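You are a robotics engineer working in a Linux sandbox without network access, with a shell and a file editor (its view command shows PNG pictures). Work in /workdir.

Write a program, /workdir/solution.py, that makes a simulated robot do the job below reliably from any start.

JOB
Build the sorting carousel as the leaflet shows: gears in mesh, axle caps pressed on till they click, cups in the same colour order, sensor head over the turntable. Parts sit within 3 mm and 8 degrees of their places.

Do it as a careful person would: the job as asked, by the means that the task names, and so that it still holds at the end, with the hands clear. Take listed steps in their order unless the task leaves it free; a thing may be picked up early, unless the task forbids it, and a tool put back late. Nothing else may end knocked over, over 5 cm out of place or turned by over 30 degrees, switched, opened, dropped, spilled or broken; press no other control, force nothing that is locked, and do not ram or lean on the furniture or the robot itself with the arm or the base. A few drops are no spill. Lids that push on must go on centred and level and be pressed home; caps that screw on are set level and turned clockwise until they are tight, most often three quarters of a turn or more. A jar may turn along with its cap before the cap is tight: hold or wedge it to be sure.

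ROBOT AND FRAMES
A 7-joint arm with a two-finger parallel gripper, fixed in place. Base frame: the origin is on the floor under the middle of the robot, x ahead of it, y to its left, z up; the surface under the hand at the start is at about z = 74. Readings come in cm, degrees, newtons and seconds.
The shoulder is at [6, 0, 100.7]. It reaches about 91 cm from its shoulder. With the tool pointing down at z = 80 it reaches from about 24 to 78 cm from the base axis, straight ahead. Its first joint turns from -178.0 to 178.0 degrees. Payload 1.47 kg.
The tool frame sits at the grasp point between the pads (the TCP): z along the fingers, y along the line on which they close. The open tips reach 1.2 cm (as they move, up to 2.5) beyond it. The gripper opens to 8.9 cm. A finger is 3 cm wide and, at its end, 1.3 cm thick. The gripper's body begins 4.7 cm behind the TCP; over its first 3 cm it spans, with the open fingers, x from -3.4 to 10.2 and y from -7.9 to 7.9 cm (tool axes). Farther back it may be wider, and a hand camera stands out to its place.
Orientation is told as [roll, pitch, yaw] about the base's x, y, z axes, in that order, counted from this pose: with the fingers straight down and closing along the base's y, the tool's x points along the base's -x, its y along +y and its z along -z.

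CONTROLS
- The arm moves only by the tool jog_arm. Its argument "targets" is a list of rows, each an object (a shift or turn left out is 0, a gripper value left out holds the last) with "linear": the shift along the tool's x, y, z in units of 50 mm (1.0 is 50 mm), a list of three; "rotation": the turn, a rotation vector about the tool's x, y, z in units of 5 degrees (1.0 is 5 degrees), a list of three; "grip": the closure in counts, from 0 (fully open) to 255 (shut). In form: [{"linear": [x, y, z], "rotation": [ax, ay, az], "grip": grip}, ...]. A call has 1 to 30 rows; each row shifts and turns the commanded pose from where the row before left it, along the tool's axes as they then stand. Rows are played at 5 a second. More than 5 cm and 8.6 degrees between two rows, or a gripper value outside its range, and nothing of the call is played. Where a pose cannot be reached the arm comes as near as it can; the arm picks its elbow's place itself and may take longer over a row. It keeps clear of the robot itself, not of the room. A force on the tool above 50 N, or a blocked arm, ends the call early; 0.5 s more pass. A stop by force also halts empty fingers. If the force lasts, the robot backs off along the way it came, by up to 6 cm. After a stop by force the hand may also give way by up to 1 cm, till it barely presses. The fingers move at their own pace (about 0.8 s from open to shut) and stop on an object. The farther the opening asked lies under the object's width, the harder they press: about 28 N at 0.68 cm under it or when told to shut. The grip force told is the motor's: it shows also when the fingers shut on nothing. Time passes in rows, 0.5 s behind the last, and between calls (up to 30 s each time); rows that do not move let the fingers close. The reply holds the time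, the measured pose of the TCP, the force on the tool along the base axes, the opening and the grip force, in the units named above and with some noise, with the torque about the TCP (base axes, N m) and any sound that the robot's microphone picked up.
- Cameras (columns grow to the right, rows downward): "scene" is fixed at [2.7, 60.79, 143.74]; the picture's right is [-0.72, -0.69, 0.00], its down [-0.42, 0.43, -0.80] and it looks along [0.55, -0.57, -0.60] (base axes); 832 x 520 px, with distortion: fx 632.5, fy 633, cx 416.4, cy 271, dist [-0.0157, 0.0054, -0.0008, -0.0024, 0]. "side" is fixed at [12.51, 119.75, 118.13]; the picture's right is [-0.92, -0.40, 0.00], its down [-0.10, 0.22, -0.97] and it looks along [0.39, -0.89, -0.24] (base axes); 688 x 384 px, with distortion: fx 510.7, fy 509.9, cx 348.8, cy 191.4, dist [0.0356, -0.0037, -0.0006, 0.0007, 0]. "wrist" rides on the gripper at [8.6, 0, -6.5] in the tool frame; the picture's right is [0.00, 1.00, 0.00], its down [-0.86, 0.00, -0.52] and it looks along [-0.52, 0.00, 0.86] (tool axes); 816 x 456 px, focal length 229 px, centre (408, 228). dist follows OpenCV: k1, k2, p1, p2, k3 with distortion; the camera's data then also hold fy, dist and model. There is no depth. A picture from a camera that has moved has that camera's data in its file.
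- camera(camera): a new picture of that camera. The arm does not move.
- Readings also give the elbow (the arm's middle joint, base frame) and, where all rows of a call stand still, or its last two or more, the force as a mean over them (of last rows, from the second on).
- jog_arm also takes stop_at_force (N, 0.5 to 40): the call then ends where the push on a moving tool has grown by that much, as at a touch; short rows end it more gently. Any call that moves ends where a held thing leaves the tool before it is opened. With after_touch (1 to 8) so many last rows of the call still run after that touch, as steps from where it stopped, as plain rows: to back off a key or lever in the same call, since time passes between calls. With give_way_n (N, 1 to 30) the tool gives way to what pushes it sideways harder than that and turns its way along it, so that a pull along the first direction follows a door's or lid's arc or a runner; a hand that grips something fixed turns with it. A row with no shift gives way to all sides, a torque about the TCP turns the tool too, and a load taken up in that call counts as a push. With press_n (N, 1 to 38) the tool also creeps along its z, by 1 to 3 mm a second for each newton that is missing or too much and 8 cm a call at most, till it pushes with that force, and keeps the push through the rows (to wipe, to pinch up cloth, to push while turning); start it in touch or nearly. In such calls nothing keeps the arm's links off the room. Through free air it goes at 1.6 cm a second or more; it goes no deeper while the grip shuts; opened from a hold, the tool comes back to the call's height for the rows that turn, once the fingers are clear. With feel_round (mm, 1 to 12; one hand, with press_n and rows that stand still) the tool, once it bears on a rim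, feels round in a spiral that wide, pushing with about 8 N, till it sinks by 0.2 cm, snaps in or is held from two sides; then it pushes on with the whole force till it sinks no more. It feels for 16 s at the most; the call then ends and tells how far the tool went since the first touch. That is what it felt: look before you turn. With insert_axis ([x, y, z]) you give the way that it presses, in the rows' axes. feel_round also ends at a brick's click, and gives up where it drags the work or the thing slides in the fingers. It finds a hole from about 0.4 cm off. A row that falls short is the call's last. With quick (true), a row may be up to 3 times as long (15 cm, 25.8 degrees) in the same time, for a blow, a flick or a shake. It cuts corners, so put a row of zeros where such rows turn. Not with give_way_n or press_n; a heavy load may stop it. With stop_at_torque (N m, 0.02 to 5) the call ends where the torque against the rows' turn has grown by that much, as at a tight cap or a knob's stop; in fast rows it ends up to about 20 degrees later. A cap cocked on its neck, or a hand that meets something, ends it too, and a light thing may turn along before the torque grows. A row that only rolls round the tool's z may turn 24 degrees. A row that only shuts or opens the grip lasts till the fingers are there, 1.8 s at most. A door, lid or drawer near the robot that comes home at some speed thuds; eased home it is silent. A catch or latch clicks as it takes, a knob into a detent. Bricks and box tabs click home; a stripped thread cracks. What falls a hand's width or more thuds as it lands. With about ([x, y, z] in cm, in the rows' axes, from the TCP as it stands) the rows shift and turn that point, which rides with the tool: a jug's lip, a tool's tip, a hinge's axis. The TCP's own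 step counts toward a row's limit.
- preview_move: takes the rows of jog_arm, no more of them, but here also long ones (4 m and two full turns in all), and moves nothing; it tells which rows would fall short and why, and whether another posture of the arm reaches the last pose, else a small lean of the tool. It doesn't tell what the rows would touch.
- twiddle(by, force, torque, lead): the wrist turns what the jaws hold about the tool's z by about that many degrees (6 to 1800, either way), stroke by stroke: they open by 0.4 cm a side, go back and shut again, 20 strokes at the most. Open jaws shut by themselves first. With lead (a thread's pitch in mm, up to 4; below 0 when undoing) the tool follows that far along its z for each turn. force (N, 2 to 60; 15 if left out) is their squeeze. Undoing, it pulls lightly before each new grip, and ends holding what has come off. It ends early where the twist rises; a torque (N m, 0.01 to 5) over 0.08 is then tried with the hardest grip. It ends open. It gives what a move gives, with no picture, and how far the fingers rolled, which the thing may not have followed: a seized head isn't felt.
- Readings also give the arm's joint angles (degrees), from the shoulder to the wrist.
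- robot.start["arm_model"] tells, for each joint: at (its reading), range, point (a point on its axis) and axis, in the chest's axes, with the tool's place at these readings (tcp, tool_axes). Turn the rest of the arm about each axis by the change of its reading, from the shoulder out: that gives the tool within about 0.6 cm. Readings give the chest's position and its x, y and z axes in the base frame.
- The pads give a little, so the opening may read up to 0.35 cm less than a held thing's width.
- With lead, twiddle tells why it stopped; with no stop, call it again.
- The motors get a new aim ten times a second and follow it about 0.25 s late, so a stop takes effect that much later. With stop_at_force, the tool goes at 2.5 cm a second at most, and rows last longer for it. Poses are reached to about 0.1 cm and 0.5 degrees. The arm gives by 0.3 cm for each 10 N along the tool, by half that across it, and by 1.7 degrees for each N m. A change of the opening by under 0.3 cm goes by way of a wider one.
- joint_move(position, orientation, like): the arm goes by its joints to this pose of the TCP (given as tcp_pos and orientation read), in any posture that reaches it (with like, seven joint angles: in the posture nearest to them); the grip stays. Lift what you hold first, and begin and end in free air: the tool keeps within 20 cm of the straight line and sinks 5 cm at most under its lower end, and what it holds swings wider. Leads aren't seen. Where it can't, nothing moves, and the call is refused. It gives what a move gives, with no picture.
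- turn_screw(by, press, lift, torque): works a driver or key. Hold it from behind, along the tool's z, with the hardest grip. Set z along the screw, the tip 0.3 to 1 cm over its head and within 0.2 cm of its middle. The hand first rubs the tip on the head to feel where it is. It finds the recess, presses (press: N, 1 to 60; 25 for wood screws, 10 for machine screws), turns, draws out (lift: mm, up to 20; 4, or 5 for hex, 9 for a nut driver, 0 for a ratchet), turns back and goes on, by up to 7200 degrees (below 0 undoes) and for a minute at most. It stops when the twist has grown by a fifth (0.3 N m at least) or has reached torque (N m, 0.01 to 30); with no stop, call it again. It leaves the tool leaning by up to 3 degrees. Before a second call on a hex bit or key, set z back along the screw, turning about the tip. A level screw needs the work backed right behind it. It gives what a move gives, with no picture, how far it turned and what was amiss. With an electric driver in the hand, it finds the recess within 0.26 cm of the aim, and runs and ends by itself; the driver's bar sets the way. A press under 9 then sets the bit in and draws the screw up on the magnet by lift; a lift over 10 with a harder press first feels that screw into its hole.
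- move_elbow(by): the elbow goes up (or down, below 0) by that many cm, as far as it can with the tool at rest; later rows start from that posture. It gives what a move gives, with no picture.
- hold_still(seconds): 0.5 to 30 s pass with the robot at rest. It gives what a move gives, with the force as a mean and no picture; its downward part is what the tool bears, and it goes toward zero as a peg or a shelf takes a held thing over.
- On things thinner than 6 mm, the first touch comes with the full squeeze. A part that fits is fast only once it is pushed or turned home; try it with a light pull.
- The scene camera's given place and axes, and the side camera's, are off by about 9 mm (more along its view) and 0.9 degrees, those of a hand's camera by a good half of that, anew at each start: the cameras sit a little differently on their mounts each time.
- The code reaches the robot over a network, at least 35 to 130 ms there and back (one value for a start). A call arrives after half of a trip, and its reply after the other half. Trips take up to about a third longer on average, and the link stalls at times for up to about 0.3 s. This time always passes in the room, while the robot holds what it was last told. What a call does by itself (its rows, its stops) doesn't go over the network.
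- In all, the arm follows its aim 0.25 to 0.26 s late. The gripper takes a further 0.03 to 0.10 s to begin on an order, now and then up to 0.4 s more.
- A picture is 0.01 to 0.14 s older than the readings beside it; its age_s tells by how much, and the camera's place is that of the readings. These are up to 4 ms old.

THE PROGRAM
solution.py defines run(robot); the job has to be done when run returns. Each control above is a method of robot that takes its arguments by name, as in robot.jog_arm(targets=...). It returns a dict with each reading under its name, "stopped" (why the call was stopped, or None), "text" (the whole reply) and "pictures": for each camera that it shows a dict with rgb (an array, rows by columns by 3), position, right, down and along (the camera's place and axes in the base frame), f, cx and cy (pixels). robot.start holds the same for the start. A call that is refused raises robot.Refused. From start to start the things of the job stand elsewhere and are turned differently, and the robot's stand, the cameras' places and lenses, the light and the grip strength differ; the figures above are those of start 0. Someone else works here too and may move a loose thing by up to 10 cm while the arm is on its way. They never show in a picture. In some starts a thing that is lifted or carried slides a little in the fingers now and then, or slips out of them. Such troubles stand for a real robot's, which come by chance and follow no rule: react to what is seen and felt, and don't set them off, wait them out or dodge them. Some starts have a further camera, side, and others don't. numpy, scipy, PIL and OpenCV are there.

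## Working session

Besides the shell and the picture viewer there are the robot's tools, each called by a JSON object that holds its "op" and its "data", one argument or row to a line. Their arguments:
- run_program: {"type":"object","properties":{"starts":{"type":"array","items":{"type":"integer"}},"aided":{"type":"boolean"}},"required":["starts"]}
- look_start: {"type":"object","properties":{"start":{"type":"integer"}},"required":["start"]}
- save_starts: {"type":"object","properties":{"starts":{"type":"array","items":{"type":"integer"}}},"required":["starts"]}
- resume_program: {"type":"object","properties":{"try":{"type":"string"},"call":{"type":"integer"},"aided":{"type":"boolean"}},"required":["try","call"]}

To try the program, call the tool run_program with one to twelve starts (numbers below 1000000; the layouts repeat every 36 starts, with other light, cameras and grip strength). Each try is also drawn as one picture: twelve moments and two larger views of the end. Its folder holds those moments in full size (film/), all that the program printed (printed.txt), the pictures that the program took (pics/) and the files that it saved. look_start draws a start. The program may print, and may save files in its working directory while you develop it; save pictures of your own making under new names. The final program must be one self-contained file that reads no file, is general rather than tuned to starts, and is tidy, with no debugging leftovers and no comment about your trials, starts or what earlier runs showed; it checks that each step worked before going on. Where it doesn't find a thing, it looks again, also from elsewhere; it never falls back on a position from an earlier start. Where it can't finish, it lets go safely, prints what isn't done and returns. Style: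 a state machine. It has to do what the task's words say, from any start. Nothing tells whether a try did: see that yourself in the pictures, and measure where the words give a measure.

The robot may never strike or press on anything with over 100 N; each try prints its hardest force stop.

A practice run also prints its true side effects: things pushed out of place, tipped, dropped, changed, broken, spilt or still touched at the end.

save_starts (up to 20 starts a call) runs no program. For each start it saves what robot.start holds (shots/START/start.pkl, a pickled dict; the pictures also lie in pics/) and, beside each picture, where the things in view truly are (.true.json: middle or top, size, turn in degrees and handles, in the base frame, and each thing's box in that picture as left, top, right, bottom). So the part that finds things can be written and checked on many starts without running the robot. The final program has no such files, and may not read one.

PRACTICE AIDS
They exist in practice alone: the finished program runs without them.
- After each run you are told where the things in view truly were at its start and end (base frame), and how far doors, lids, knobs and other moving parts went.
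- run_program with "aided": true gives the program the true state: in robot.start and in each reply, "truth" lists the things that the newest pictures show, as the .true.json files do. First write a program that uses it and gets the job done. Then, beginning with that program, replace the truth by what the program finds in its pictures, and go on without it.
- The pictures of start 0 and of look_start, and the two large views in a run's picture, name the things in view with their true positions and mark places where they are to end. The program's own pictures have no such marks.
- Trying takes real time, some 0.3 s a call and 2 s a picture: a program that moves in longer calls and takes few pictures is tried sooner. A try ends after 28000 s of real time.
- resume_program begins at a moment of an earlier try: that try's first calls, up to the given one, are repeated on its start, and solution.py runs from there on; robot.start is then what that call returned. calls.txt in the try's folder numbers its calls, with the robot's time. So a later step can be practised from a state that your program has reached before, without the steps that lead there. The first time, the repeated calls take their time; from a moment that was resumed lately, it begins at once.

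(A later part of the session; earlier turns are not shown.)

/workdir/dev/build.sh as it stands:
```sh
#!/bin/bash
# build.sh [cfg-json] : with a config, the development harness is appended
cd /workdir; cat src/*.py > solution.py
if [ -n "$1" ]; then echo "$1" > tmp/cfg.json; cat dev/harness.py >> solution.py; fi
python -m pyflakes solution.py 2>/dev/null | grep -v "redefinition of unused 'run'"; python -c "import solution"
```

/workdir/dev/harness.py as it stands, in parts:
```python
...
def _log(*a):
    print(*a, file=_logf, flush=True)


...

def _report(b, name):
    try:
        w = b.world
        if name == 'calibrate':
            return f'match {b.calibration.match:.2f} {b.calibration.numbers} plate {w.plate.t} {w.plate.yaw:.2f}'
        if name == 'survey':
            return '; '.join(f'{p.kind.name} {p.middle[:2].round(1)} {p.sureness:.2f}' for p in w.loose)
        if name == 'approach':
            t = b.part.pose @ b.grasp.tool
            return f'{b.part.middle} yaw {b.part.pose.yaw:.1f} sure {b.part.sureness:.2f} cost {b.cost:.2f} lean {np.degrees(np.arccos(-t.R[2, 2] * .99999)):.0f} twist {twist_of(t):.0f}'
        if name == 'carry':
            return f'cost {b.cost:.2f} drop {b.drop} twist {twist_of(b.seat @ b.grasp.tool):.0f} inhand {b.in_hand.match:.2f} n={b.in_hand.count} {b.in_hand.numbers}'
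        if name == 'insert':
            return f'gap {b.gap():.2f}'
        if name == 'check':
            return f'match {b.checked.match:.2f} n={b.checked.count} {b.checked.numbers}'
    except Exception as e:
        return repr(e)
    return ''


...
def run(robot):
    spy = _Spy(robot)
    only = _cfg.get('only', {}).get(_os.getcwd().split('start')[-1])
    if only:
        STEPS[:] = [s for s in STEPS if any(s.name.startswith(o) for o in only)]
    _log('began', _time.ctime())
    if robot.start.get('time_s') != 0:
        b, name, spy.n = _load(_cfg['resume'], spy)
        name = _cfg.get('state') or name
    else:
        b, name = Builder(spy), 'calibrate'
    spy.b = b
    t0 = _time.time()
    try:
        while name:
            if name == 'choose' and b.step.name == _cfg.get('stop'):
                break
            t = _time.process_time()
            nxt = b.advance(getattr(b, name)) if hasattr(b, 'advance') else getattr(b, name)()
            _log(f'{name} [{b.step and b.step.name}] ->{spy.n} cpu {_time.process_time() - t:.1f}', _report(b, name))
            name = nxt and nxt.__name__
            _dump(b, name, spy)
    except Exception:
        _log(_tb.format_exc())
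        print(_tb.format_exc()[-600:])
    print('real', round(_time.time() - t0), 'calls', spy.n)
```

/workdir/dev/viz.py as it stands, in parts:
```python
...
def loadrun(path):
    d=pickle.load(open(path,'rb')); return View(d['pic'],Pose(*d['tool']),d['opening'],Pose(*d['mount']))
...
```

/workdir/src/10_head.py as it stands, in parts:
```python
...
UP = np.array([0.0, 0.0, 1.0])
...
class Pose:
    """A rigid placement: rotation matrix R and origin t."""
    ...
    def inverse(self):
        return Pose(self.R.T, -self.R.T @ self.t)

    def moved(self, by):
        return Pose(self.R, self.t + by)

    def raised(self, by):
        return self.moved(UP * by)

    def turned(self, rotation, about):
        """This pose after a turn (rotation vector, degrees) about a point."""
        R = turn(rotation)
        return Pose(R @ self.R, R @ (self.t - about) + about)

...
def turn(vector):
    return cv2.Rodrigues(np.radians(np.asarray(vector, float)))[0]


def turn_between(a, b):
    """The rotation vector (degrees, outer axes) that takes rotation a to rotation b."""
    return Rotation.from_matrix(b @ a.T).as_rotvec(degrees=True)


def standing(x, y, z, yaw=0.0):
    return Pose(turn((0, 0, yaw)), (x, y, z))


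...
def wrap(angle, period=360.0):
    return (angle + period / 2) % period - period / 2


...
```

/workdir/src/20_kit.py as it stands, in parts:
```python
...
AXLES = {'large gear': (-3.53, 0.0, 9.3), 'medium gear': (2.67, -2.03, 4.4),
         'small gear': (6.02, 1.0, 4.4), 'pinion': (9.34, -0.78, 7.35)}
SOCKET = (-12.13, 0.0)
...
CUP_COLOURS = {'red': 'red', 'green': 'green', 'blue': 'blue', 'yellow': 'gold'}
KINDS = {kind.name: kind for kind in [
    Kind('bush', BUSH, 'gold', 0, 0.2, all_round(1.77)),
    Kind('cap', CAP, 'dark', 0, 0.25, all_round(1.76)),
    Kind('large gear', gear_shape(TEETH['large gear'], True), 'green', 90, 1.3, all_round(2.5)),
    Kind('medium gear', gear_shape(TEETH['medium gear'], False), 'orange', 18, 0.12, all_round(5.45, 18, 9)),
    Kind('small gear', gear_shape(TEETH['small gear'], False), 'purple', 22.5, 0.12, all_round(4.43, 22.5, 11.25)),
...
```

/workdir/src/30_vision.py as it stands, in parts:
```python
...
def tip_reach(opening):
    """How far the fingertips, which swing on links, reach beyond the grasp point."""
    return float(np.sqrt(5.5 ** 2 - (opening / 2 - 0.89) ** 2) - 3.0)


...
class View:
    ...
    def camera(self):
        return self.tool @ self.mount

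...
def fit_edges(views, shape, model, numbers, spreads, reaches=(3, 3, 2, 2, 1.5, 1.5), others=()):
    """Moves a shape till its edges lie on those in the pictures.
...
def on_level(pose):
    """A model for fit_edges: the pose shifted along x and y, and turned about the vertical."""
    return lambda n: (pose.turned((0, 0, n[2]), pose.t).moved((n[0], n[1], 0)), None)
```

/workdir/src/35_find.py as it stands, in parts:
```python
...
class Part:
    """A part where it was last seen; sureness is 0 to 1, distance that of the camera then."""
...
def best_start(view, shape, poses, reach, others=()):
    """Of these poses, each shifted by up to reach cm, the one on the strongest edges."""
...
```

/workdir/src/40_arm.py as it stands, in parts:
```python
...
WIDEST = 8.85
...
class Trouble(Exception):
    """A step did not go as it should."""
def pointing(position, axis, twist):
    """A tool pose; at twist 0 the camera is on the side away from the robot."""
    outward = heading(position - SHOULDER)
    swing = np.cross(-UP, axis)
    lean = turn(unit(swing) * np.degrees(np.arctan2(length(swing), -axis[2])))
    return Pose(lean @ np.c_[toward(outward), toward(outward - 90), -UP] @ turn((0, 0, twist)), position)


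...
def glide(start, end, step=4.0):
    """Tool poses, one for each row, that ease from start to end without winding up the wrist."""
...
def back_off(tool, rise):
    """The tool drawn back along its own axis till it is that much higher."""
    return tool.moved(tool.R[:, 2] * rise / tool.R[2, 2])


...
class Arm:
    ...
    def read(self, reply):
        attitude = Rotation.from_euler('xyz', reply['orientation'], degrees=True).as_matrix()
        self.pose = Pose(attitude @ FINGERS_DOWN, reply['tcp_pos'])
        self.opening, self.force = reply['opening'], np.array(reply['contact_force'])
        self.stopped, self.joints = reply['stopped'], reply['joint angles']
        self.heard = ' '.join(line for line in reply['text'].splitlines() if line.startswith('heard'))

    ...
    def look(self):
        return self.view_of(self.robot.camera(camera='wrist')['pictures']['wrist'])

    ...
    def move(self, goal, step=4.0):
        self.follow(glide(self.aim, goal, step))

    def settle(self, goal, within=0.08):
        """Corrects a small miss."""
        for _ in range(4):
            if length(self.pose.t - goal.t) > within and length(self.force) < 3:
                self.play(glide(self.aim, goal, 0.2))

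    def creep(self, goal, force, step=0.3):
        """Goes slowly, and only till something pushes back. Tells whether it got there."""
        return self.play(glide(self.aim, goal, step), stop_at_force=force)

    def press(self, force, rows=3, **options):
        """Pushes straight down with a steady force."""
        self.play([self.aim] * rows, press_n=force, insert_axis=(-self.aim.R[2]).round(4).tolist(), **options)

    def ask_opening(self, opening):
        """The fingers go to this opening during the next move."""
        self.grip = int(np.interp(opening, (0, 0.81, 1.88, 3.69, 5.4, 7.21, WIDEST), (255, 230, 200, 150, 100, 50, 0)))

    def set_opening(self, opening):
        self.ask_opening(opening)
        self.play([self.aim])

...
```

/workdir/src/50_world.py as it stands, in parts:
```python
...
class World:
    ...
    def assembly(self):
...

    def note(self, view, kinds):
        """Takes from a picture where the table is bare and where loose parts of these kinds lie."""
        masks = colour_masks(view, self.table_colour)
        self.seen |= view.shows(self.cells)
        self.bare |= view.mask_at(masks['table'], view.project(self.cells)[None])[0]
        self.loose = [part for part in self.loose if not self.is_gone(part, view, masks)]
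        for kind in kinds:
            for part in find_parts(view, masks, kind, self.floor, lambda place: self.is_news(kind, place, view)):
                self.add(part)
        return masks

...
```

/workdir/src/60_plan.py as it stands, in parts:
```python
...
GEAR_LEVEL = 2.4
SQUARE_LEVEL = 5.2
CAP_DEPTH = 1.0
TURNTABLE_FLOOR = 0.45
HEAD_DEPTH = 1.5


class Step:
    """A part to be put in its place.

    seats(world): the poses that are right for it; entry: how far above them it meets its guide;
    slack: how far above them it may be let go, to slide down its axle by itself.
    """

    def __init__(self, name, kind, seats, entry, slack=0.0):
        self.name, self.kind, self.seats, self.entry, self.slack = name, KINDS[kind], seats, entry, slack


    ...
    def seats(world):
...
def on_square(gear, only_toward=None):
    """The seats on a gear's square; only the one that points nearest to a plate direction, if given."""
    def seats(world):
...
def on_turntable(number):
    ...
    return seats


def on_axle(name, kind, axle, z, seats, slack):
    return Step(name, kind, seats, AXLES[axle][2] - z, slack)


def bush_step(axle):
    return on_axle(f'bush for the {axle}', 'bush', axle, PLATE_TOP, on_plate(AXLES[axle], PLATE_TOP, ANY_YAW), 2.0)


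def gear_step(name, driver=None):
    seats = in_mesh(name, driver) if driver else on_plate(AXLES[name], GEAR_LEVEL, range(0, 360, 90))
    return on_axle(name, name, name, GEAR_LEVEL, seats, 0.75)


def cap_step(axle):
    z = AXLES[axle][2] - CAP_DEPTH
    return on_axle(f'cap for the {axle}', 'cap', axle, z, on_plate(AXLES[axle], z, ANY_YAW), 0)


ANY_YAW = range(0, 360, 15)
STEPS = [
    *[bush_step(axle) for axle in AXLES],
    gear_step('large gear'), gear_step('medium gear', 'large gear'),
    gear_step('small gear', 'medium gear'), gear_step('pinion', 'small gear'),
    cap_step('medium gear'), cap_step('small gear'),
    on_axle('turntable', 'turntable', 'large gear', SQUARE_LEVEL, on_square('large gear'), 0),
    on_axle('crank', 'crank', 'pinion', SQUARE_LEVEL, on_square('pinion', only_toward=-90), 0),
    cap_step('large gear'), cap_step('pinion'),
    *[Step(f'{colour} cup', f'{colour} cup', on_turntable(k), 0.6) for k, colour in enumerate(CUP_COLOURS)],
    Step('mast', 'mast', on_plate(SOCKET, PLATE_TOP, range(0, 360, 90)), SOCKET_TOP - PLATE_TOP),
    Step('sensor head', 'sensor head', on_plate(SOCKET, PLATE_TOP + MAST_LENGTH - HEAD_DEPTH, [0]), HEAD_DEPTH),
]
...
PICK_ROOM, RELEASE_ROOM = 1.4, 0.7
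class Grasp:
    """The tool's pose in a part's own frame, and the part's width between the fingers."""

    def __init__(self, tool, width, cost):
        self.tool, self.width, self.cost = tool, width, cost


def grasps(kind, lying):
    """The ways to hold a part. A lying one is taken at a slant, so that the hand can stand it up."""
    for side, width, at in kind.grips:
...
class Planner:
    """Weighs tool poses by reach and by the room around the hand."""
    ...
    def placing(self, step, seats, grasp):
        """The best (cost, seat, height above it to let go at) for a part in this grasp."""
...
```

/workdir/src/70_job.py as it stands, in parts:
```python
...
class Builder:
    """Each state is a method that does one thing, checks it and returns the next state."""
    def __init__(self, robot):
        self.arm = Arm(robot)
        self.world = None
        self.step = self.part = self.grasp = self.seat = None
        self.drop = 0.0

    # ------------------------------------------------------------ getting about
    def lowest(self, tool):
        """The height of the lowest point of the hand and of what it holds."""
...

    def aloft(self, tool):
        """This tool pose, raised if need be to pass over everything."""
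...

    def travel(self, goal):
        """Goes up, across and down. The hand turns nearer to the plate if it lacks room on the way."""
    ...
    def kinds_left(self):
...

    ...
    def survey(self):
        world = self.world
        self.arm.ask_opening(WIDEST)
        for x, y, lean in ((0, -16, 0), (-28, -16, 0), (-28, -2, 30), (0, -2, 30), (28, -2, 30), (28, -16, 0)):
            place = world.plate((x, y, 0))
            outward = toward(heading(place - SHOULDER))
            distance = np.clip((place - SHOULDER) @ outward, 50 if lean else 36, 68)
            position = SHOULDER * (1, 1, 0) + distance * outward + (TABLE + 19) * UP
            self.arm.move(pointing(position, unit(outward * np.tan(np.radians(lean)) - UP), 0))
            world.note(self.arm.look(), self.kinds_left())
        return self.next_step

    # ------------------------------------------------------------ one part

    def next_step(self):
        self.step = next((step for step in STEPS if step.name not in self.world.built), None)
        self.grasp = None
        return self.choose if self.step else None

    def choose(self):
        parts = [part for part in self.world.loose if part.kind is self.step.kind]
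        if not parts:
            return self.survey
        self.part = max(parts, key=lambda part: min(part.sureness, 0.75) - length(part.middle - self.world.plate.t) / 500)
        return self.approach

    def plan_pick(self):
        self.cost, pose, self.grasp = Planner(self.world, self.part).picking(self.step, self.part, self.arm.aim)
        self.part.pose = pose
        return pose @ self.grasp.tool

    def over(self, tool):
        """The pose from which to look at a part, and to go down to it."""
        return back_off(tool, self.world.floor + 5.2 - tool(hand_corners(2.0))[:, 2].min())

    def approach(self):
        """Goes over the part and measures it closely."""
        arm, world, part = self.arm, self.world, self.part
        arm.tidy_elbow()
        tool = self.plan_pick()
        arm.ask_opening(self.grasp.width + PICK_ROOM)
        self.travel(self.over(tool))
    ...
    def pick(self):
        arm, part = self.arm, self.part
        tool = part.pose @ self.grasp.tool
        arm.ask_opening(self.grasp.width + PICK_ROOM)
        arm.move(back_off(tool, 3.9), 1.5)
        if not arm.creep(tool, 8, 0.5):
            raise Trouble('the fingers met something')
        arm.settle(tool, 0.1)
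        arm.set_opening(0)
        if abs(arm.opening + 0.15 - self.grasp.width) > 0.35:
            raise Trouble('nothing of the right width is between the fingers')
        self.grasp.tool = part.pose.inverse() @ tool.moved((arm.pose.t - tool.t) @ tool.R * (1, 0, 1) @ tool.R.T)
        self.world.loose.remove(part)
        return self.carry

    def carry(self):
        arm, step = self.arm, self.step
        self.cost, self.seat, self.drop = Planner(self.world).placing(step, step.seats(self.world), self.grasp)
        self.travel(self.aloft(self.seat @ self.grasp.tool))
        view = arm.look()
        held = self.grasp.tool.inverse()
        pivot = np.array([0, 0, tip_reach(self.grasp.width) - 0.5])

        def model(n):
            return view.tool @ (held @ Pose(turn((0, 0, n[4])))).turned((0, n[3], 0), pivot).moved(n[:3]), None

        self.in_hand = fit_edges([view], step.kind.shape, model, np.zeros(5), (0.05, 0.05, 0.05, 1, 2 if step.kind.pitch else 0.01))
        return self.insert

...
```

View /workdir/tmp/a.png

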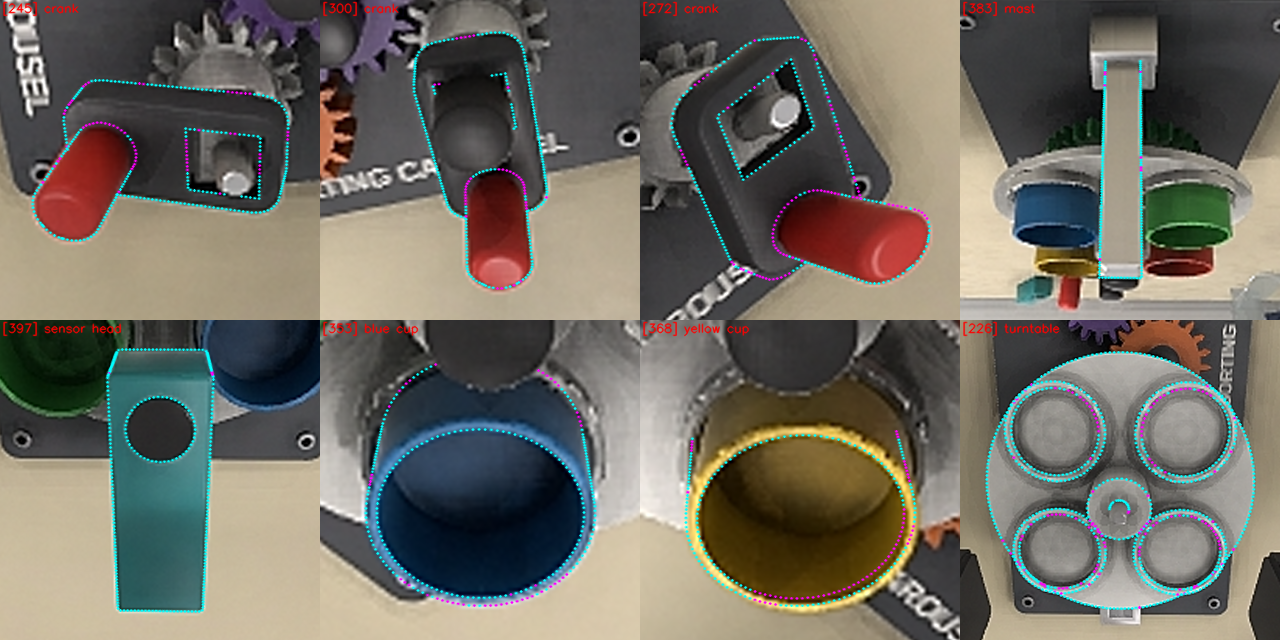

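```bash
cd /workdir && python - <<'EOF'
p='src/60_plan.py'; s=open(p).read()
s=s.replace("""SQUARE_LEVEL = 5.2
CAP_DEPTH = 1.0
TURNTABLE_FLOOR = 0.45
HEAD_DEPTH = 1.5
""","""SQUARE_LEVEL = 5.28
CAP_DEPTH = 0.9
TURNTABLE_FLOOR = 0.45
HEAD_DEPTH = 1.85
""")
s=s.replace("""    slack: how far above them it may be let go, to slide down its axle by itself.
    \"\"\"

    def __init__(self, name, kind, seats, entry, slack=0.0):
        self.name, self.kind, self.seats, self.entry, self.slack = name, KINDS[kind], seats, entry, slack
""","""    slack: how far above them it may be let go, to slide down its axle by itself;
    mate: the part on whose turn the seats depend; play: how far it can shift on its seat;
    droop: the angles by which it may hang down there under its own weight.
    \"\"\"

    def __init__(self, name, kind, seats, entry, slack=0.0, mate=None, play=0.03, droop=(0,)):
        self.name, self.kind, self.seats, self.entry = name, KINDS[kind], seats, entry
        self.slack, self.mate, self.play, self.droop = slack, mate, play, droop
""")
s=s.replace("""def on_axle(name, kind, axle, z, seats, slack):
    return Step(name, kind, seats, AXLES[axle][2] - z, slack)
""","""def on_axle(name, kind, axle, z, seats, **more):
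    return Step(name, kind, seats, AXLES[axle][2] - z, **more)
""")
s=s.replace("ANY_YAW), 2.0)","ANY_YAW), slack=2.0)").replace("GEAR_LEVEL, seats, 0.75)","GEAR_LEVEL, seats, slack=0.75, mate=driver)").replace("z, ANY_YAW), 0)","z, ANY_YAW))")
s=s.replace("""on_square('large gear'), 0),""","""on_square('large gear'), mate='large gear'),""")
s=s.replace("""on_square('pinion', only_toward=-90), 0),""","""on_square('pinion', only_toward=-90),
            mate='pinion', play=0.1, droop=(0, 5, 10, 15)),""")
s=s.replace("""on_turntable(k), 0.6) for k, colour in enumerate(CUP_COLOURS)],""","""on_turntable(k), 0.6, mate='turntable', play=0.12)
      for k, colour in enumerate(CUP_COLOURS)],""")
s=s.replace("""HEAD_DEPTH, [0]), HEAD_DEPTH),""","""HEAD_DEPTH, [0]), HEAD_DEPTH,
         play=0.15, droop=(0, 4)),""")
open(p,'w').write(s)

p='src/20_kit.py'; s=open(p).read()
s=s.replace("(9.34, -0.78, 7.35)","(9.34, -0.78, 7.39)")
open(p,'w').write(s)

p='src/35_find.py'; s=open(p).read()
s+='''

def fit_turn(view, part, others):
    """Fits the turn of a part that sits on its axle."""
    kind, pitch = part.kind, part.kind.pitch or 12

    def refined(angle):
        return fit_edges([view], kind.shape, on_level(part.pose), (0, 0, angle), (0.03, 0.03, 30), others=others)

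    angles = np.arange(-min(kind.period, 90) / 2, min(kind.period, 90) / 2, pitch / 6)
    start = best_start(view, kind.shape, [part.pose @ standing(0, 0, 0, angle) for angle in angles], 0, others)
    return max(refined(0), refined(wrap(start.yaw - part.pose.yaw)), key=lambda fit: fit.match)


def fit_seated(view, step, seat, height, others):
    """Fits a part that is on its guide, about this high above its seat."""
    def fit(droop):
        def model(n):
            return seat @ Pose(turn((n[3], n[4] + droop, n[5])), n[:3] + height * UP), None

        spreads = (step.play, step.play, 0.15, 0.2 + 12 * step.play, 0.2 + 25 * step.play, 4 if step.kind.period else 0.01)
        return fit_edges([view], step.kind.shape, model, np.zeros(6), spreads, (4, 3, 3, 2, 2, 1.5, 1.5), others)

    return max((fit(droop) for droop in step.droop), key=lambda fit: fit.match)


def fit_held(view, kind, held, opening):
    """Fits a part between the fingers; held is its pose in the tool's frame when it was last seen.

    The part can only have slid along the pads and swung about the line on which they close.
    """
    pivot = np.array([0, 0, tip_reach(opening) - 0.5])

    def fit(start, slide):
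        def model(n):
            own = start @ standing(0, 0, 0, n[4])
            return view.tool @ own.turned((0, n[3], 0), pivot).moved(n[:3]), None

        spreads = (slide, 0.05, slide, 20 * slide, 2 if kind.pitch else 0.01)
        return fit_edges([view], kind.shape, model, np.zeros(5), spreads)

    still = fit(held, 0.05)
    swung = [[view.tool @ held.turned((0, swing, 0), pivot).moved((x, 0, z))
              for x in np.arange(-0.9, 1, 0.15) for z in np.arange(-0.3, 1, 0.3)] for swing in range(-24, 25, 8)]
    slid = max((fit(view.tool.inverse() @ best_start(view, kind.shape, poses, 0), 0.3) for poses in swung),
               key=lambda fit: fit.match)
    return still, slid
'''
open(p,'w').write(s)

p='src/70_job.py'; s=open(p).read()
a=s.index("    def next_step(self):"); b=s.index("    def choose(self):")
s=s[:a]+'''    def next_step(self):
        self.step = next((step for step in STEPS if step.name not in self.world.built), None)
        self.grasp, self.troubles = None, 0
        return self.inspect if self.step else None

    def look_down_on(self, place, twist=0):
        """A picture taken from nearly straight above a place."""
        tool = self.aloft(pointing(place + 7 * UP, -UP, twist))
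        self.arm.ask_opening(WIDEST)
        self.travel(tool.moved(-5 * tool.R[:, 0]))
        return self.arm.look()

    def inspect(self):
        """Measures the turn of the part that the next one has to engage."""
        world, name = self.world, self.step.mate
        if not name:
            return self.choose
        mate = world.built[name]
        others = [(shape, pose) for shape, pose in world.assembly() if pose is not mate.pose]
        for twist in (0, 70, -70):
            fit = self.turn_fit = fit_turn(self.look_down_on(mate.middle, twist), mate, others)
            if fit.match > 0.55:
                world.turn_built(name, fit.numbers[2])
                return self.choose
        raise Trouble(f'the {name} is not to be seen in its place')

'''+s[b:]
s=s.replace("""        if not parts:
            return self.survey
""","""        if not parts:
            raise Trouble('the part is not to be found')
""")
s=s.replace("""        return self.next_step

    # ------------------------------------------------------------ one part""","""        return self.inspect if self.step else self.next_step

    # ------------------------------------------------------------ one part""")
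a=s.index("    def carry(self):")
s=s[:a]+'''    def holding(self):
        return bool(self.grasp) and self.arm.grip == 255 and abs(self.arm.opening + 0.1 - self.grasp.width) < 0.5

    def carry(self):
        """Takes the part over its seat, and looks whether it has slid in the fingers."""
        arm, step, grasp = self.arm, self.step, self.grasp
        self.cost, self.seat, self.drop = Planner(self.world).placing(step, step.seats(self.world), grasp)
        self.travel(self.aloft(self.seat @ grasp.tool))
        if not self.holding():
            raise Trouble('the part has left the fingers')
        view = arm.look()
        still, slid = self.in_hand = fit_held(view, step.kind, grasp.tool.inverse(), arm.opening)
        if slid.match > max(still.match + 0.15, 0.5):
            grasp.tool = slid.pose.inverse() @ view.tool
            self.slides += 1
            return self.carry if self.slides % 3 else self.insert
        return self.insert

    def gap(self):
        """How far the held part is above its seat."""
        return (self.arm.pose @ self.grasp.tool.inverse()).t[2] - self.seat.t[2]

    def insert(self):
        arm, step = self.arm, self.step
        tool = self.seat @ self.grasp.tool
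        enough = self.drop + (0.35 if step.kind.name == 'cap' else 0.22)
        arm.move(tool.raised(step.entry + 0.45), 1.5)
        arm.settle(tool.raised(step.entry + 0.45))
        arm.creep(tool.raised(self.drop - 0.2), 7)
        for _ in range(2):
            if self.gap() > enough and self.holding():
                arm.press(12, feel_round=4)
        if not self.holding():
            raise Trouble('the part has left the fingers')
        if self.gap() > enough + 0.15:
            raise Trouble('the part does not go home')
        return self.snap if step.kind.name == 'cap' else self.release

    def snap(self):
        """Presses a cap on, a little harder each time, till it is heard to snap."""
        arm = self.arm
        while 'snap' not in arm.heard and arm.force[2] < 28 and self.gap() > -0.4 and self.holding():
            arm.play([arm.aim.raised(-0.1 * k) for k in (1, 2, 2)])
        snapped = 'snap' in arm.heard
        arm.ease()
        if not snapped:
            raise Trouble('the cap did not snap on')
        return self.release

    def release(self):
        arm = self.arm
        arm.set_opening(self.grasp.width + RELEASE_ROOM)
        top = max(self.world.ceiling, self.seat(self.step.kind.shape.corners)[:, 2].max() + 1.3)
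        arm.move(back_off(arm.aim, top - self.lowest(arm.aim)), 2.5)
        arm.set_opening(WIDEST)
        return self.check

    def check(self):
        step, world = self.step, self.world
        view = self.arm.look()
        self.checked = [fit_seated(view, step, self.seat, height, world.assembly()) for height in (0, 0.5, 1.0)]
        yaw = self.seat.yaw + self.checked[0].numbers[5]
        if step.name == 'turntable':
            yaw = world.plate.yaw + wrap(yaw - world.plate.yaw, 90)
        world.built[step.name] = Part(step.kind, standing(*self.seat.t, yaw))
        return self.next_step

    # ------------------------------------------------------------ when something goes wrong

    def advance(self, state):
        """Runs one state and returns the next."""
        try:
            return state()
        except (Trouble, self.arm.robot.Refused) as trouble:
            print(f'{self.step.name if self.step else "getting ready"}: {trouble}')
            self.trouble = trouble
            self.troubles += 1
            return self.recover if self.troubles < 5 else None

    def recover(self):
        arm = self.arm
        if self.holding():
            arm.move(self.aloft(arm.aim), 1.5)
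            return self.carry
        place = np.r_[arm.pose.t[:2], self.world.floor]
        if self.grasp:
            arm.set_opening(min(self.grasp.width + RELEASE_ROOM, WIDEST))
        self.grasp = None
        arm.move(back_off(arm.aim, max(0, self.world.ceiling - self.lowest(arm.aim))), 2.5)
        self.world.note(self.look_down_on(place), self.kinds_left())
        self.world.note(self.look_down_on(self.world.plate.t), self.kinds_left())
        if any(part.kind is self.step.kind for part in self.world.loose):
            return self.inspect
        return self.survey


def run(robot):
    builder = Builder(robot)
    state = builder.calibrate
    while state:
        state = builder.advance(state)
'''
s=s.replace("""        self.drop = 0.0
""","""        self.drop, self.troubles, self.slides = 0.0, 0, 0
""")
open(p,'w').write(s)

p='src/40_arm.py'; s=open(p).read()
s=s.replace("""    def ask_opening(self, opening):""","""    def ease(self):
        \"\"\"Takes the load off the tool.\"\"\"
        self.play(glide(self.aim, self.pose, 0.3))

    def ask_opening(self, opening):""")
open(p,'w').write(s)

p='src/50_world.py'; s=open(p).read()
s=s.replace("""    def note(self, view, kinds):""","""    def turn_built(self, name, angle):
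        \"\"\"Takes note that a part has turned on its axle, and with the turntable its cups.\"\"\"
        axle = self.built[name].pose.t
        for other, part in self.built.items():
            if other == name or name == 'turntable' and other.endswith('cup'):
                part.pose = part.pose.turned((0, 0, angle), axle)

    def note(self, view, kinds):""")
open(p,'w').write(s)

p='dev/harness.py'; s=open(p).read()
s=s.replace("""inhand {b.in_hand.match:.2f} n={b.in_hand.count} {b.in_hand.numbers}'""","""still {b.in_hand[0].match:.2f} n={b.in_hand[0].count} {b.in_hand[0].numbers} slid {b.in_hand[1].match:.2f} {_rel(*b.in_hand, b)}'""")
s=s.replace("""            return f'match {b.checked.match:.2f} n={b.checked.count} {b.checked.numbers}'""","""            return f'match {[round(f.match, 2) for f in b.checked]} n={b.checked[0].count} {b.checked[0].numbers}'
        if name == 'inspect' and b.step.mate:
            return f'match {b.turn_fit.match:.2f} n={b.turn_fit.count} {b.turn_fit.numbers}'
        if name == 'snap':
            return f'gap {b.gap():.2f}'""")
s=s.replace("""def _report(b, name):""","""def _rel(a, c, b):
    m = b.step.kind.shape.middle
    return np.r_[(c.pose(m) - a.pose(m)) @ b.arm.pose.R, turn_between(a.pose.R, c.pose.R) @ b.arm.pose.R[:, 1]]


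def _report(b, name):""")
s=s.replace("""            name = nxt and nxt.__name__
""","""            name = nxt and nxt.__name__
            if getattr(b, 'trouble', None):
                _log('TROUBLE', b.trouble)
                b.trouble = None
""")
s=s.replace("""    print('real', round""","""    try:
        r = robot.camera(camera='scene')
        if r.get('truth'):
            _pickle.dump(r['truth'], open('end_truth.pkl', 'wb'))
    except Exception:
        pass
    print('real', round""")
open(p,'w').write(s)
EOF
dev/build.sh '{}'
cat > tmp/t3.py <<'EOF'
import sys,re,time; sys.path.insert(0,'dev')
from viz import *
R='runs/012_start0'
for l in open(f'{R}/log.txt'):
    m=re.match(r'(carry|check) \[(.*)\] ->(\d+)',l)
    if not m: continue
    n=int(m[3]); b=state(f'{R}/s{n:03d}.pkl'); v=loadrun(f'{R}/v{n:03d}.pkl'); step=next(s for s in STEPS if s.name==m[2]); t=time.time()
    if m[1]=='carry':
        a,c=fit_held(v,step.kind,b.grasp.tool.inverse(),b.grasp.width); b.step=step
        print('held',m[2],f'{a.match:.2f} {c.match:.2f}',S._rel(a,c,b).round(2),f'{time.time()-t:.1f}s')
    else:
        part=b.world.built.pop(m[2]); seat=b.seat.raised({'sensor head':-.35,'turntable':.08,'crank':.08}.get(m[2],.1*m[2].startswith('cap')))
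        fs=[fit_seated(v,step,seat,h,b.world.assembly()) for h in (-1,-.5,0,.5,1)]
        print('    seat',m[2],[round(f.match,2) for f in fs],[round(float(f.numbers[2]),2) for f in fs],f'{time.time()-t:.1f}s')
EOF
python tmp/t3.py
```

```text
held bush for the large gear 0.76 0.77 [-0.17  0.    0.17 -0.65] 0.6s
    seat bush for the large gear [0.49, 0.74, 0.88, 0.64, 0.7] [-0.02, 0.07, -0.05, -0.09, 0.1] 0.1s
held bush for the medium gear 0.81 0.85 [-0.1   0.01  0.1  -0.52] 0.6s
    seat bush for the medium gear [0.59, 0.66, 0.85, 0.7, 0.71] [-0.02, 0.04, 0.04, -0.09, 0.1] 0.1s
held bush for the small gear 0.77 0.83 [-0.02 -0.    0.03  0.91] 0.6s
    seat bush for the small gear [0.55, 0.84, 0.91, 0.62, 0.69] [-0.0, 0.05, -0.02, 0.02, 0.04] 0.1s
held bush for the pinion 0.94 0.95 [-0.08 -0.    0.09  0.73] 0.6s
    seat bush for the pinion [0.64, 0.55, 0.85, 0.79, 0.63] [0.0, -0.04, 0.06, -0.29, 0.2] 0.1s
held large gear 0.83 0.84 [ 0.01 -0.   -0.01  0.26] 1.4s
    seat large gear [0.37, 0.89, 0.9, 0.9, 0.28] [0.01, 0.46, -0.01, -0.48, -0.07] 0.3s
held medium gear 0.92 0.91 [-0.03 -0.    0.02 -0.17] 0.6s
    seat medium gear [0.57, 0.96, 0.98, 0.98, 0.34] [0.12, 0.38, 0.01, -0.36, 0.06] 0.2s
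held small gear 0.88 0.88 [-0.05 -0.    0.04 -0.15] 0.6s
    seat small gear [0.54, 0.95, 0.94, 0.93, 0.42] [0.01, 0.44, 0.07, -0.28, 0.02] 0.2s
held pinion 0.92 0.92 [-0.04  0.    0.06  0.72] 1.3s
    seat pinion [0.62, 0.64, 0.89, 0.9, 0.51] [0.09, -0.18, 0.09, -0.28, -0.06] 0.4s
held cap for the medium gear 0.98 0.98 [-0.02  0.    0.04 -7.27] 0.8s
    seat cap for the medium gear [0.42, 1.0, 1.0, 1.0, 0.44] [0.01, 0.46, 0.02, -0.4, -0.01] 0.1s
held cap for the small gear 0.85 0.88 [-0.03 -0.01  0.07 -8.17] 0.6s
    seat cap for the small gear [0.27, 0.37, 0.75, 0.26, 0.29] [-0.0, 0.03, -0.05, -0.03, 0.02] 0.2s
held turntable 0.80 0.82 [-0.    0.    0.01 -0.02] 1.4s
    seat turntable [0.35, 0.86, 0.84, 0.83, 0.53] [0.05, 0.48, -0.01, -0.49, -0.71] 0.5s
held crank 0.67 0.76 [-0.15 -0.01  0.09  0.92] 1.2s
    seat crank [0.41, 0.44, 0.73, 0.69, 0.36] [-0.04, 0.02, 0.19, -0.12, -0.08] 1.1s
held cap for the large gear 1.00 1.00 [  0.43   0.    -0.36 -14.15] 0.6s
    seat cap for the large gear [0.34, 0.95, 0.94, 0.95, 0.4] [0.01, 0.43, -0.01, -0.45, 0.1] 0.2s
held cap for the pinion 1.00 1.00 [ 0.01 -0.    0.02 -6.99] 0.6s
    seat cap for the pinion [0.46, 0.45, 0.64, 0.46, 0.36] [-0.0, 0.0, 0.01, -0.07, 0.09] 0.2s
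held red cup 0.55 0.77 [-0.17  0.    0.13 -1.07] 0.7s
    seat red cup [0.29, 0.67, 0.94, 0.55, 0.42] [0.02, 0.2, 0.02, -0.18, 0.01] 0.3s
held green cup 0.66 0.86 [-0.21 -0.    0.17 -1.15] 0.7s
    seat green cup [0.24, 0.51, 0.88, 0.61, 0.56] [0.02, 0.23, 0.04, -0.1, -0.14] 0.3s
held blue cup 0.55 0.76 [-0.22 -0.01  0.22 -0.32] 0.7s
    seat blue cup [0.27, 0.71, 0.81, 0.8, 0.25] [0.04, 0.14, 0.01, -0.39, -0.03] 0.3s
held yellow cup 0.46 0.75 [-0.26 -0.01  0.17  0.21] 0.7s
    seat yellow cup [0.31, 0.45, 0.65, 0.89, 0.28] [-0.01, 0.14, -0.12, -0.37, -0.09] 0.3s
held mast 0.95 0.96 [-0.1  -0.01  0.02  2.93] 0.4s
    seat mast [0.86, 0.85, 0.92, 0.94, 0.89] [-0.0, 0.01, -0.07, -0.09, 0.08] 0.3s
held sensor head 0.83 0.90 [-0.09 -0.    0.06  0.  ] 0.7s
    seat sensor head [0.83, 0.95, 0.97, 0.83, 0.31] [0.85, 0.46, 0.0, -0.19, -0.0] 0.7s
```

```bash
cd /workdir && python - <<'EOF'
p='src/70_job.py'; s=open(p).read()
s=s.replace("""        self.world.loose.remove(part)
        return self.carry
""","""        self.world.loose.remove(part)
        view = arm.look()
        self.grasp.seen = view.tool.inverse() @ refit_held(view, part.kind, self.grasp.tool.inverse(), arm.opening, 0.15).pose
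        return self.carry
""")
s=s.replace("""        still, slid = self.in_hand = fit_held(view, step.kind, grasp.tool.inverse(), arm.opening)
        if slid.match > max(still.match + 0.15, 0.5):
            grasp.tool = slid.pose.inverse() @ view.tool
""","""        still, slid = self.in_hand = fit_held(view, step.kind, grasp.seen, arm.opening)
        if slid.match > max(still.match + 0.15, 0.5):
            seen = view.tool.inverse() @ slid.pose
            grasp.tool, grasp.seen = grasp.tool @ grasp.seen @ seen.inverse(), seen
""")
open(p,'w').write(s)
p='src/35_find.py'; s=open(p).read()
a=s.index("def fit_held(")
s=s[:a]+'''def pinch_point(opening):
    return np.array([0, 0, tip_reach(opening) - 0.5])


def refit_held(view, kind, held, opening, slide):
    """Fits a part between the fingers, expected within slide cm of held, a pose in the tool's frame.

    The part can only slide along the pads and swing about the line on which they close.
    """
    def model(n):
        own = held @ standing(0, 0, 0, n[4])
        return view.tool @ own.turned((0, n[3], 0), pinch_point(opening)).moved(n[:3]), None

    return fit_edges([view], kind.shape, model, np.zeros(5), (slide, 0.05, slide, 10 * slide, 2 if kind.pitch else 0.01))


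def fit_held(view, kind, held, opening):
    """The best fits of a held part where it was and anywhere else between the fingers."""
    swung = [[view.tool @ held.turned((0, swing, 0), pinch_point(opening)).moved((x, 0, z))
              for x in np.arange(-0.9, 1, 0.15) for z in np.arange(-0.3, 1, 0.3)] for swing in range(-24, 25, 8)]
    starts = [view.tool.inverse() @ best_start(view, kind.shape, poses, 0) for poses in swung]
    slid = max((refit_held(view, kind, start, opening, 0.3) for start in starts), key=lambda fit: fit.match)
    return refit_held(view, kind, held, opening, 0.05), slid
'''
open(p,'w').write(s)
p='src/60_plan.py'; s=open(p).read()
s=s.replace("""    \"\"\"The tool's pose in a part's own frame, and the part's width between the fingers.\"\"\"

    def __init__(self, tool, width, cost):
        self.tool, self.width, self.cost = tool, width, cost
""","""    \"\"\"The tool's pose in a part's own frame, and the part's width between the fingers.

    seen is the part's pose in the tool's frame as the camera makes it out.
    \"\"\"

    def __init__(self, tool, width, cost):
        self.tool, self.width, self.cost, self.seen = tool, width, cost, None
""")
open(p,'w').write(s)
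EOF
dev/build.sh '{}'
cat > dev/sum.sh <<'EOF'
#!/bin/bash
# sum.sh run : one line per step, plus whatever was unusual
python - "$@" <<'PY'
import sys,re
for run in sys.argv[1:]:
    print('==',run); row=''
    for l in open(f'/workdir/runs/{run}/log.txt'):
        l=re.sub(r' +',' ',l.strip()); g=lambda p:(re.search(p,l) or [0,''])[1]
        if l.startswith('calibrate'): print(l[:140])
        elif l.startswith('inspect') and 'match' in l: row+=' I'+g(r'match (\S+)')+'/'+g(r' (\S+) ?\]$')
        elif l.startswith('approach'): row+=' A'+g(r'sure (\S+)')+'/c'+g(r'cost (\S+)')+'/l'+g(r'lean (\S+)')
        elif l.startswith('carry'): row+=' C#'+g(r'->(\d+)')+' c'+g(r'cost (\S+)')+' '+g(r'still (\S+)')+'/'+g(r'slid (\S+)')
        elif 'feel_round' in l: row+=' FEEL'
        elif l.startswith('insert'): row+=' g'+g(r'gap (\S+)')
        elif l.startswith('snap'): row+=' s'+g(r'gap (\S+)')
        elif l.startswith('check'): print(g(r'\[(.*?)\]').replace(' for the','').replace(' gear','')+':'+row,'K#'+g(r'->(\d+)'),g(r'match (\[.*?\])').replace(', ',' ')); row=''
        elif l.startswith('TROUBLE'): row+=' !!'+l[8:90]+'!!'
        elif l.startswith(('survey','recover','search','put_down','finish','give_up')): row+=' <'+l.split()[0]+g(r'->(\d+)')+'>'
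        elif l.startswith(('Traceback','File')) or 'Error' in l: print(l[:200])
        if 'heard' in l and 'heard: snap' not in l: row+=' #'+g(r'#(\d+)')+' '+g(r'heard: (.*?)( \||$)')
    print(row)
PY
EOF
chmod +x dev/sum.sh
```

```text
(no output)
```

{"op": "run_program", "data": {
  "starts": [1,2,3,5],
  "aided": true
}}

```text
start 1: the program ran to its end; ended at 392 s after 174 calls; force stops 0; side effects: none; picture: runs/013_start1/film.png
truly, at the start (base frame, cm): large gear middle [70.1, -31.3, 75.9], turned 8.0 degrees; medium gear middle [70.9, -43.5, 74.5], turned -9.0 degrees; small gear middle [69.5, -52.8, 74.5], turned 66.0 degrees; pinion middle [48.8, -26.5, 75.9], turned 167.0 degrees; brass bush middle [54.0, -18.7, 74.7], turned -81.0 degrees; brass bush middle [60.5, -30.3, 74.7], turned 168.0 degrees; brass bush middle [58.2, -34.5, 74.7], turned -58.0 degrees; brass bush middle [57.7, 13.8, 74.7], turned 4.0 degrees; turntable middle [75.8, 21.4, 75.5], turned 31.0 degrees; red sorting cup middle [47.2, 24.2, 75.2], turned 137.0 degrees; green sorting cup middle [50.6, -13.3, 75.2], turned 118.0 degrees; blue sorting cup middle [40.7, 7.9, 75.2], turned 7.0 degrees; yellow sorting cup middle [50.2, 7.9, 75.2], turned 31.0 degrees; crank handle middle [59.8, -48.4, 75.8], turned -155.0 degrees; square mast middle [49.9, -36.2, 74.7], turned -8.0 degrees; sensor head middle [51.0, -47.4, 75.2], turned 65.0 degrees
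truly, at the end (base frame, cm): large gear middle [66.0, -6.8, 78.3], turned -87.0 degrees; medium gear middle [70.9, -43.5, 74.5], turned -9.0 degrees; small gear middle [69.5, -52.8, 74.5], turned 66.0 degrees; pinion middle [48.8, -26.5, 75.9], turned 167.0 degrees; brass bush middle [64.0, -13.0, 75.7], turned 158.0 degrees; brass bush middle [67.0, -16.4, 75.7], turned -43.0 degrees; brass bush middle [65.2, -19.7, 75.7], turned 31.0 degrees; turntable middle [75.8, 21.4, 75.5], turned 31.0 degrees; red sorting cup middle [47.2, 24.2, 75.2], turned 137.0 degrees; green sorting cup middle [50.6, -13.3, 75.2], turned 118.0 degrees; blue sorting cup middle [40.7, 7.9, 75.2], turned 7.0 degrees; yellow sorting cup middle [50.2, 7.9, 75.2], turned 31.0 degrees; crank handle middle [59.8, -48.4, 75.8], turned -155.0 degrees; square mast middle [49.9, -36.2, 74.7], turned -8.0 degrees; sensor head middle [51.0, -47.4, 75.2], turned 65.0 degrees; axle cap middle [43.2, 1.3, 74.8], turned 110.0 degrees
bush for the pinion: the part is not to be found
medium gear: the large gear is not to be seen in its place
medium gear: the large gear is not to be seen in its place
medium gear: the large gear is not to be seen in its place
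medium gear: the large gear is not to be seen in its place
medium gear: the large gear is not to be seen in its place
real 601 calls 173

start 2: the program ran to its end; ended at 679 s after 350 calls; force stops 0; side effects: sc cap1 is still touched; sc crank is still touched; picture: runs/013_start2/film.png
truly, at the start (base frame, cm): large gear middle [60.7, -30.8, 75.9], turned 108.0 degrees; medium gear middle [59.9, -45.5, 74.5], turned 43.0 degrees; small gear middle [50.3, -50.0, 74.5], turned -3.0 degrees; pinion middle [38.6, -44.8, 75.9], turned 29.0 degrees; brass bush middle [50.8, 2.0, 74.7], turned 77.0 degrees; brass bush middle [64.9, 16.0, 74.7], turned -87.0 degrees; brass bush middle [40.2, -14.3, 74.7], turned 132.0 degrees; brass bush middle [43.7, -20.7, 74.7], turned -17.0 degrees; turntable middle [55.6, 29.8, 75.5], turned -53.0 degrees; red sorting cup middle [71.5, 20.0, 75.2], turned 4.0 degrees; green sorting cup middle [45.7, -4.2, 75.2], turned -39.0 degrees; blue sorting cup middle [40.7, 16.9, 75.2], turned 177.0 degrees; yellow sorting cup middle [41.0, 35.3, 75.2], turned -73.0 degrees; crank handle middle [70.1, -18.5, 75.8], turned -85.0 degrees; square mast middle [48.6, -20.8, 74.7], turned 7.0 degrees; sensor head middle [46.2, -35.5, 75.2], turned 49.0 degrees
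truly, at the end (base frame, cm): large gear middle [61.0, -1.8, 78.3], turned 180.0 degrees; medium gear middle [59.0, -8.0, 76.9], turned -20.0 degrees; small gear middle [62.0, -11.4, 76.9], turned -49.0 degrees; pinion middle [60.2, -14.8, 78.3], turned 175.0 degrees; brass bush middle [61.0, -1.8, 75.7], turned 129.0 degrees; brass bush middle [59.0, -8.0, 75.7], turned 108.0 degrees; brass bush middle [62.0, -11.4, 75.7], turned 147.0 degrees; brass bush middle [60.3, -14.7, 75.7], turned -32.0 degrees; turntable middle [61.0, -1.9, 80.8], turned 0.0 degrees; red sorting cup middle [71.5, 20.0, 75.2], turned 4.0 degrees; green sorting cup middle [45.7, -4.2, 75.2], turned -39.0 degrees; blue sorting cup middle [40.7, 16.9, 75.2], turned 177.0 degrees; yellow sorting cup middle [41.0, 35.3, 75.2], turned -73.0 degrees; crank handle middle [58.9, -14.7, 81.1], turned 175.0 degrees; square mast middle [48.6, -20.8, 74.7], turned 7.0 degrees; sensor head middle [46.2, -35.5, 75.2], turned 49.0 degrees
cap for the pinion: the cap did not snap on
cap for the pinion: the cap did not snap on
cap for the pinion: the cap did not snap on
cap for the pinion: the cap did not snap on
cap for the pinion: the cap did not snap on
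real 1175 calls 349

start 3: the program ran to its end; ended at 313 s after 102 calls; force stops 1, the hardest at 50 N; side effects: sc bush2 is still touched; picture: runs/013_start3/film.png
truly, at the start (base frame, cm): large gear middle [65.9, -31.7, 75.9], turned -150.0 degrees; medium gear middle [54.8, -35.7, 74.5], turned 31.0 degrees; small gear middle [37.4, -50.1, 74.5], turned 66.0 degrees; pinion middle [46.6, -32.0, 75.9], turned -3.0 degrees; brass bush middle [48.6, -15.7, 74.7], turned -151.0 degrees; brass bush middle [70.1, -0.8, 74.7], turned -103.0 degrees; brass bush middle [50.8, -24.4, 74.7], turned -174.0 degrees; brass bush middle [54.6, 16.8, 74.7], turned 44.0 degrees; turntable middle [65.8, 15.4, 75.5], turned -91.0 degrees; red sorting cup middle [42.4, 12.4, 75.2], turned 2.0 degrees; green sorting cup middle [38.2, -10.0, 75.2], turned 150.0 degrees; blue sorting cup middle [51.4, 27.0, 75.2], turned -88.0 degrees; yellow sorting cup middle [49.9, 7.6, 75.2], turned -44.0 degrees; crank handle middle [45.7, -49.1, 75.8], turned -58.0 degrees; square mast middle [36.6, -25.9, 74.7], turned -6.0 degrees; sensor head middle [44.5, -41.0, 75.2], turned 140.0 degrees
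truly, at the end (base frame, cm): large gear middle [65.9, -31.7, 75.9], turned -150.0 degrees; medium gear middle [54.8, -35.7, 74.5], turned 31.0 degrees; small gear middle [37.4, -50.1, 74.5], turned 66.0 degrees; pinion middle [46.6, -32.0, 75.9], turned -3.0 degrees; brass bush middle [60.3, -13.8, 75.9], turned -80.0 degrees; brass bush middle [61.9, -13.3, 75.7], turned -45.0 degrees; brass bush middle [63.6, -8.3, 76.5], turned -90.0 degrees; brass bush middle [54.6, 16.8, 74.7], turned 44.0 degrees; turntable middle [65.8, 15.4, 75.5], turned -91.0 degrees; red sorting cup middle [42.4, 12.4, 75.2], turned 2.0 degrees; green sorting cup middle [38.2, -10.0, 75.2], turned 150.0 degrees; blue sorting cup middle [51.4, 27.0, 75.2], turned -88.0 degrees; yellow sorting cup middle [49.9, 7.6, 75.2], turned -44.0 degrees; crank handle middle [45.7, -49.1, 75.8], turned -58.0 degrees; square mast middle [36.6, -25.9, 74.7], turned -6.0 degrees; sensor head middle [44.5, -41.0, 75.2], turned 140.0 degrees
bush for the large gear: the arm did not get there (stopped in row 4: the force on the tool passed its limit at 50 N (the readings are from after the stop); the commanded pose is now the measured one)
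bush for the medium gear: the part does not go home
bush for the medium gear: the part does not go home
bush for the medium gear: the part does not go home
bush for the medium gear: the part does not go home
bush for the medium gear: the part does not go home
real 538 calls 101

start 5: the program ran to its end; ended at 393 s after 169 calls; force stops 0; side effects: none; picture: runs/013_start5/film.png
truly, at the start (base frame, cm): large gear middle [74.0, 16.0, 75.9], turned -65.0 degrees; medium gear middle [77.8, -0.6, 74.5], turned 8.0 degrees; small gear middle [69.0, 5.1, 74.5], turned -41.0 degrees; pinion middle [44.8, 22.2, 75.9], turned 175.0 degrees; brass bush middle [31.7, 49.6, 74.7], turned -86.0 degrees; brass bush middle [27.6, 33.8, 74.7], turned -12.0 degrees; brass bush middle [18.9, 39.9, 74.7], turned -92.0 degrees; brass bush middle [38.0, 45.7, 74.7], turned -17.0 degrees; turntable middle [40.0, 63.9, 75.5], turned -63.0 degrees; red sorting cup middle [27.4, 41.9, 75.2], turned -52.0 degrees; green sorting cup middle [45.8, 50.8, 75.2], turned 58.0 degrees; blue sorting cup middle [20.0, 56.5, 75.2], turned -144.0 degrees; yellow sorting cup middle [29.5, 26.9, 75.2], turned 146.0 degrees; crank handle middle [68.6, -11.9, 75.8], turned 89.0 degrees; square mast middle [59.8, 4.9, 74.7], turned 24.0 degrees; sensor head middle [84.6, 5.1, 75.2], turned 152.0 degrees
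truly, at the end (base frame, cm): large gear middle [51.5, 34.8, 78.3], turned -44.0 degrees; medium gear middle [77.8, -0.6, 74.5], turned 8.0 degrees; small gear middle [69.0, 5.1, 74.5], turned -41.0 degrees; pinion middle [44.8, 22.2, 75.9], turned 175.0 degrees; brass bush middle [57.7, 29.6, 75.7], turned -115.0 degrees; brass bush middle [52.1, 33.7, 75.7], turned 62.0 degrees; brass bush middle [53.4, 29.6, 75.7], turned 61.0 degrees; brass bush middle [59.1, 26.2, 75.7], turned -60.0 degrees; turntable middle [40.0, 63.9, 75.5], turned -63.0 degrees; red sorting cup middle [27.4, 41.9, 75.2], turned -52.0 degrees; green sorting cup middle [45.8, 50.8, 75.2], turned 58.0 degrees; blue sorting cup middle [20.0, 56.5, 75.2], turned -144.0 degrees; yellow sorting cup middle [29.5, 26.9, 75.2], turned 146.0 degrees; crank handle middle [68.6, -11.9, 75.8], turned 89.0 degrees; square mast middle [59.8, 4.9, 74.7], turned 24.0 degrees; sensor head middle [84.6, 5.1, 75.2], turned 152.0 degrees
medium gear: the large gear is not to be seen in its place
medium gear: the large gear is not to be seen in its place
medium gear: the large gear is not to be seen in its place
medium gear: the large gear is not to be seen in its place
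medium gear: the large gear is not to be seen in its place
real 629 calls 168
```

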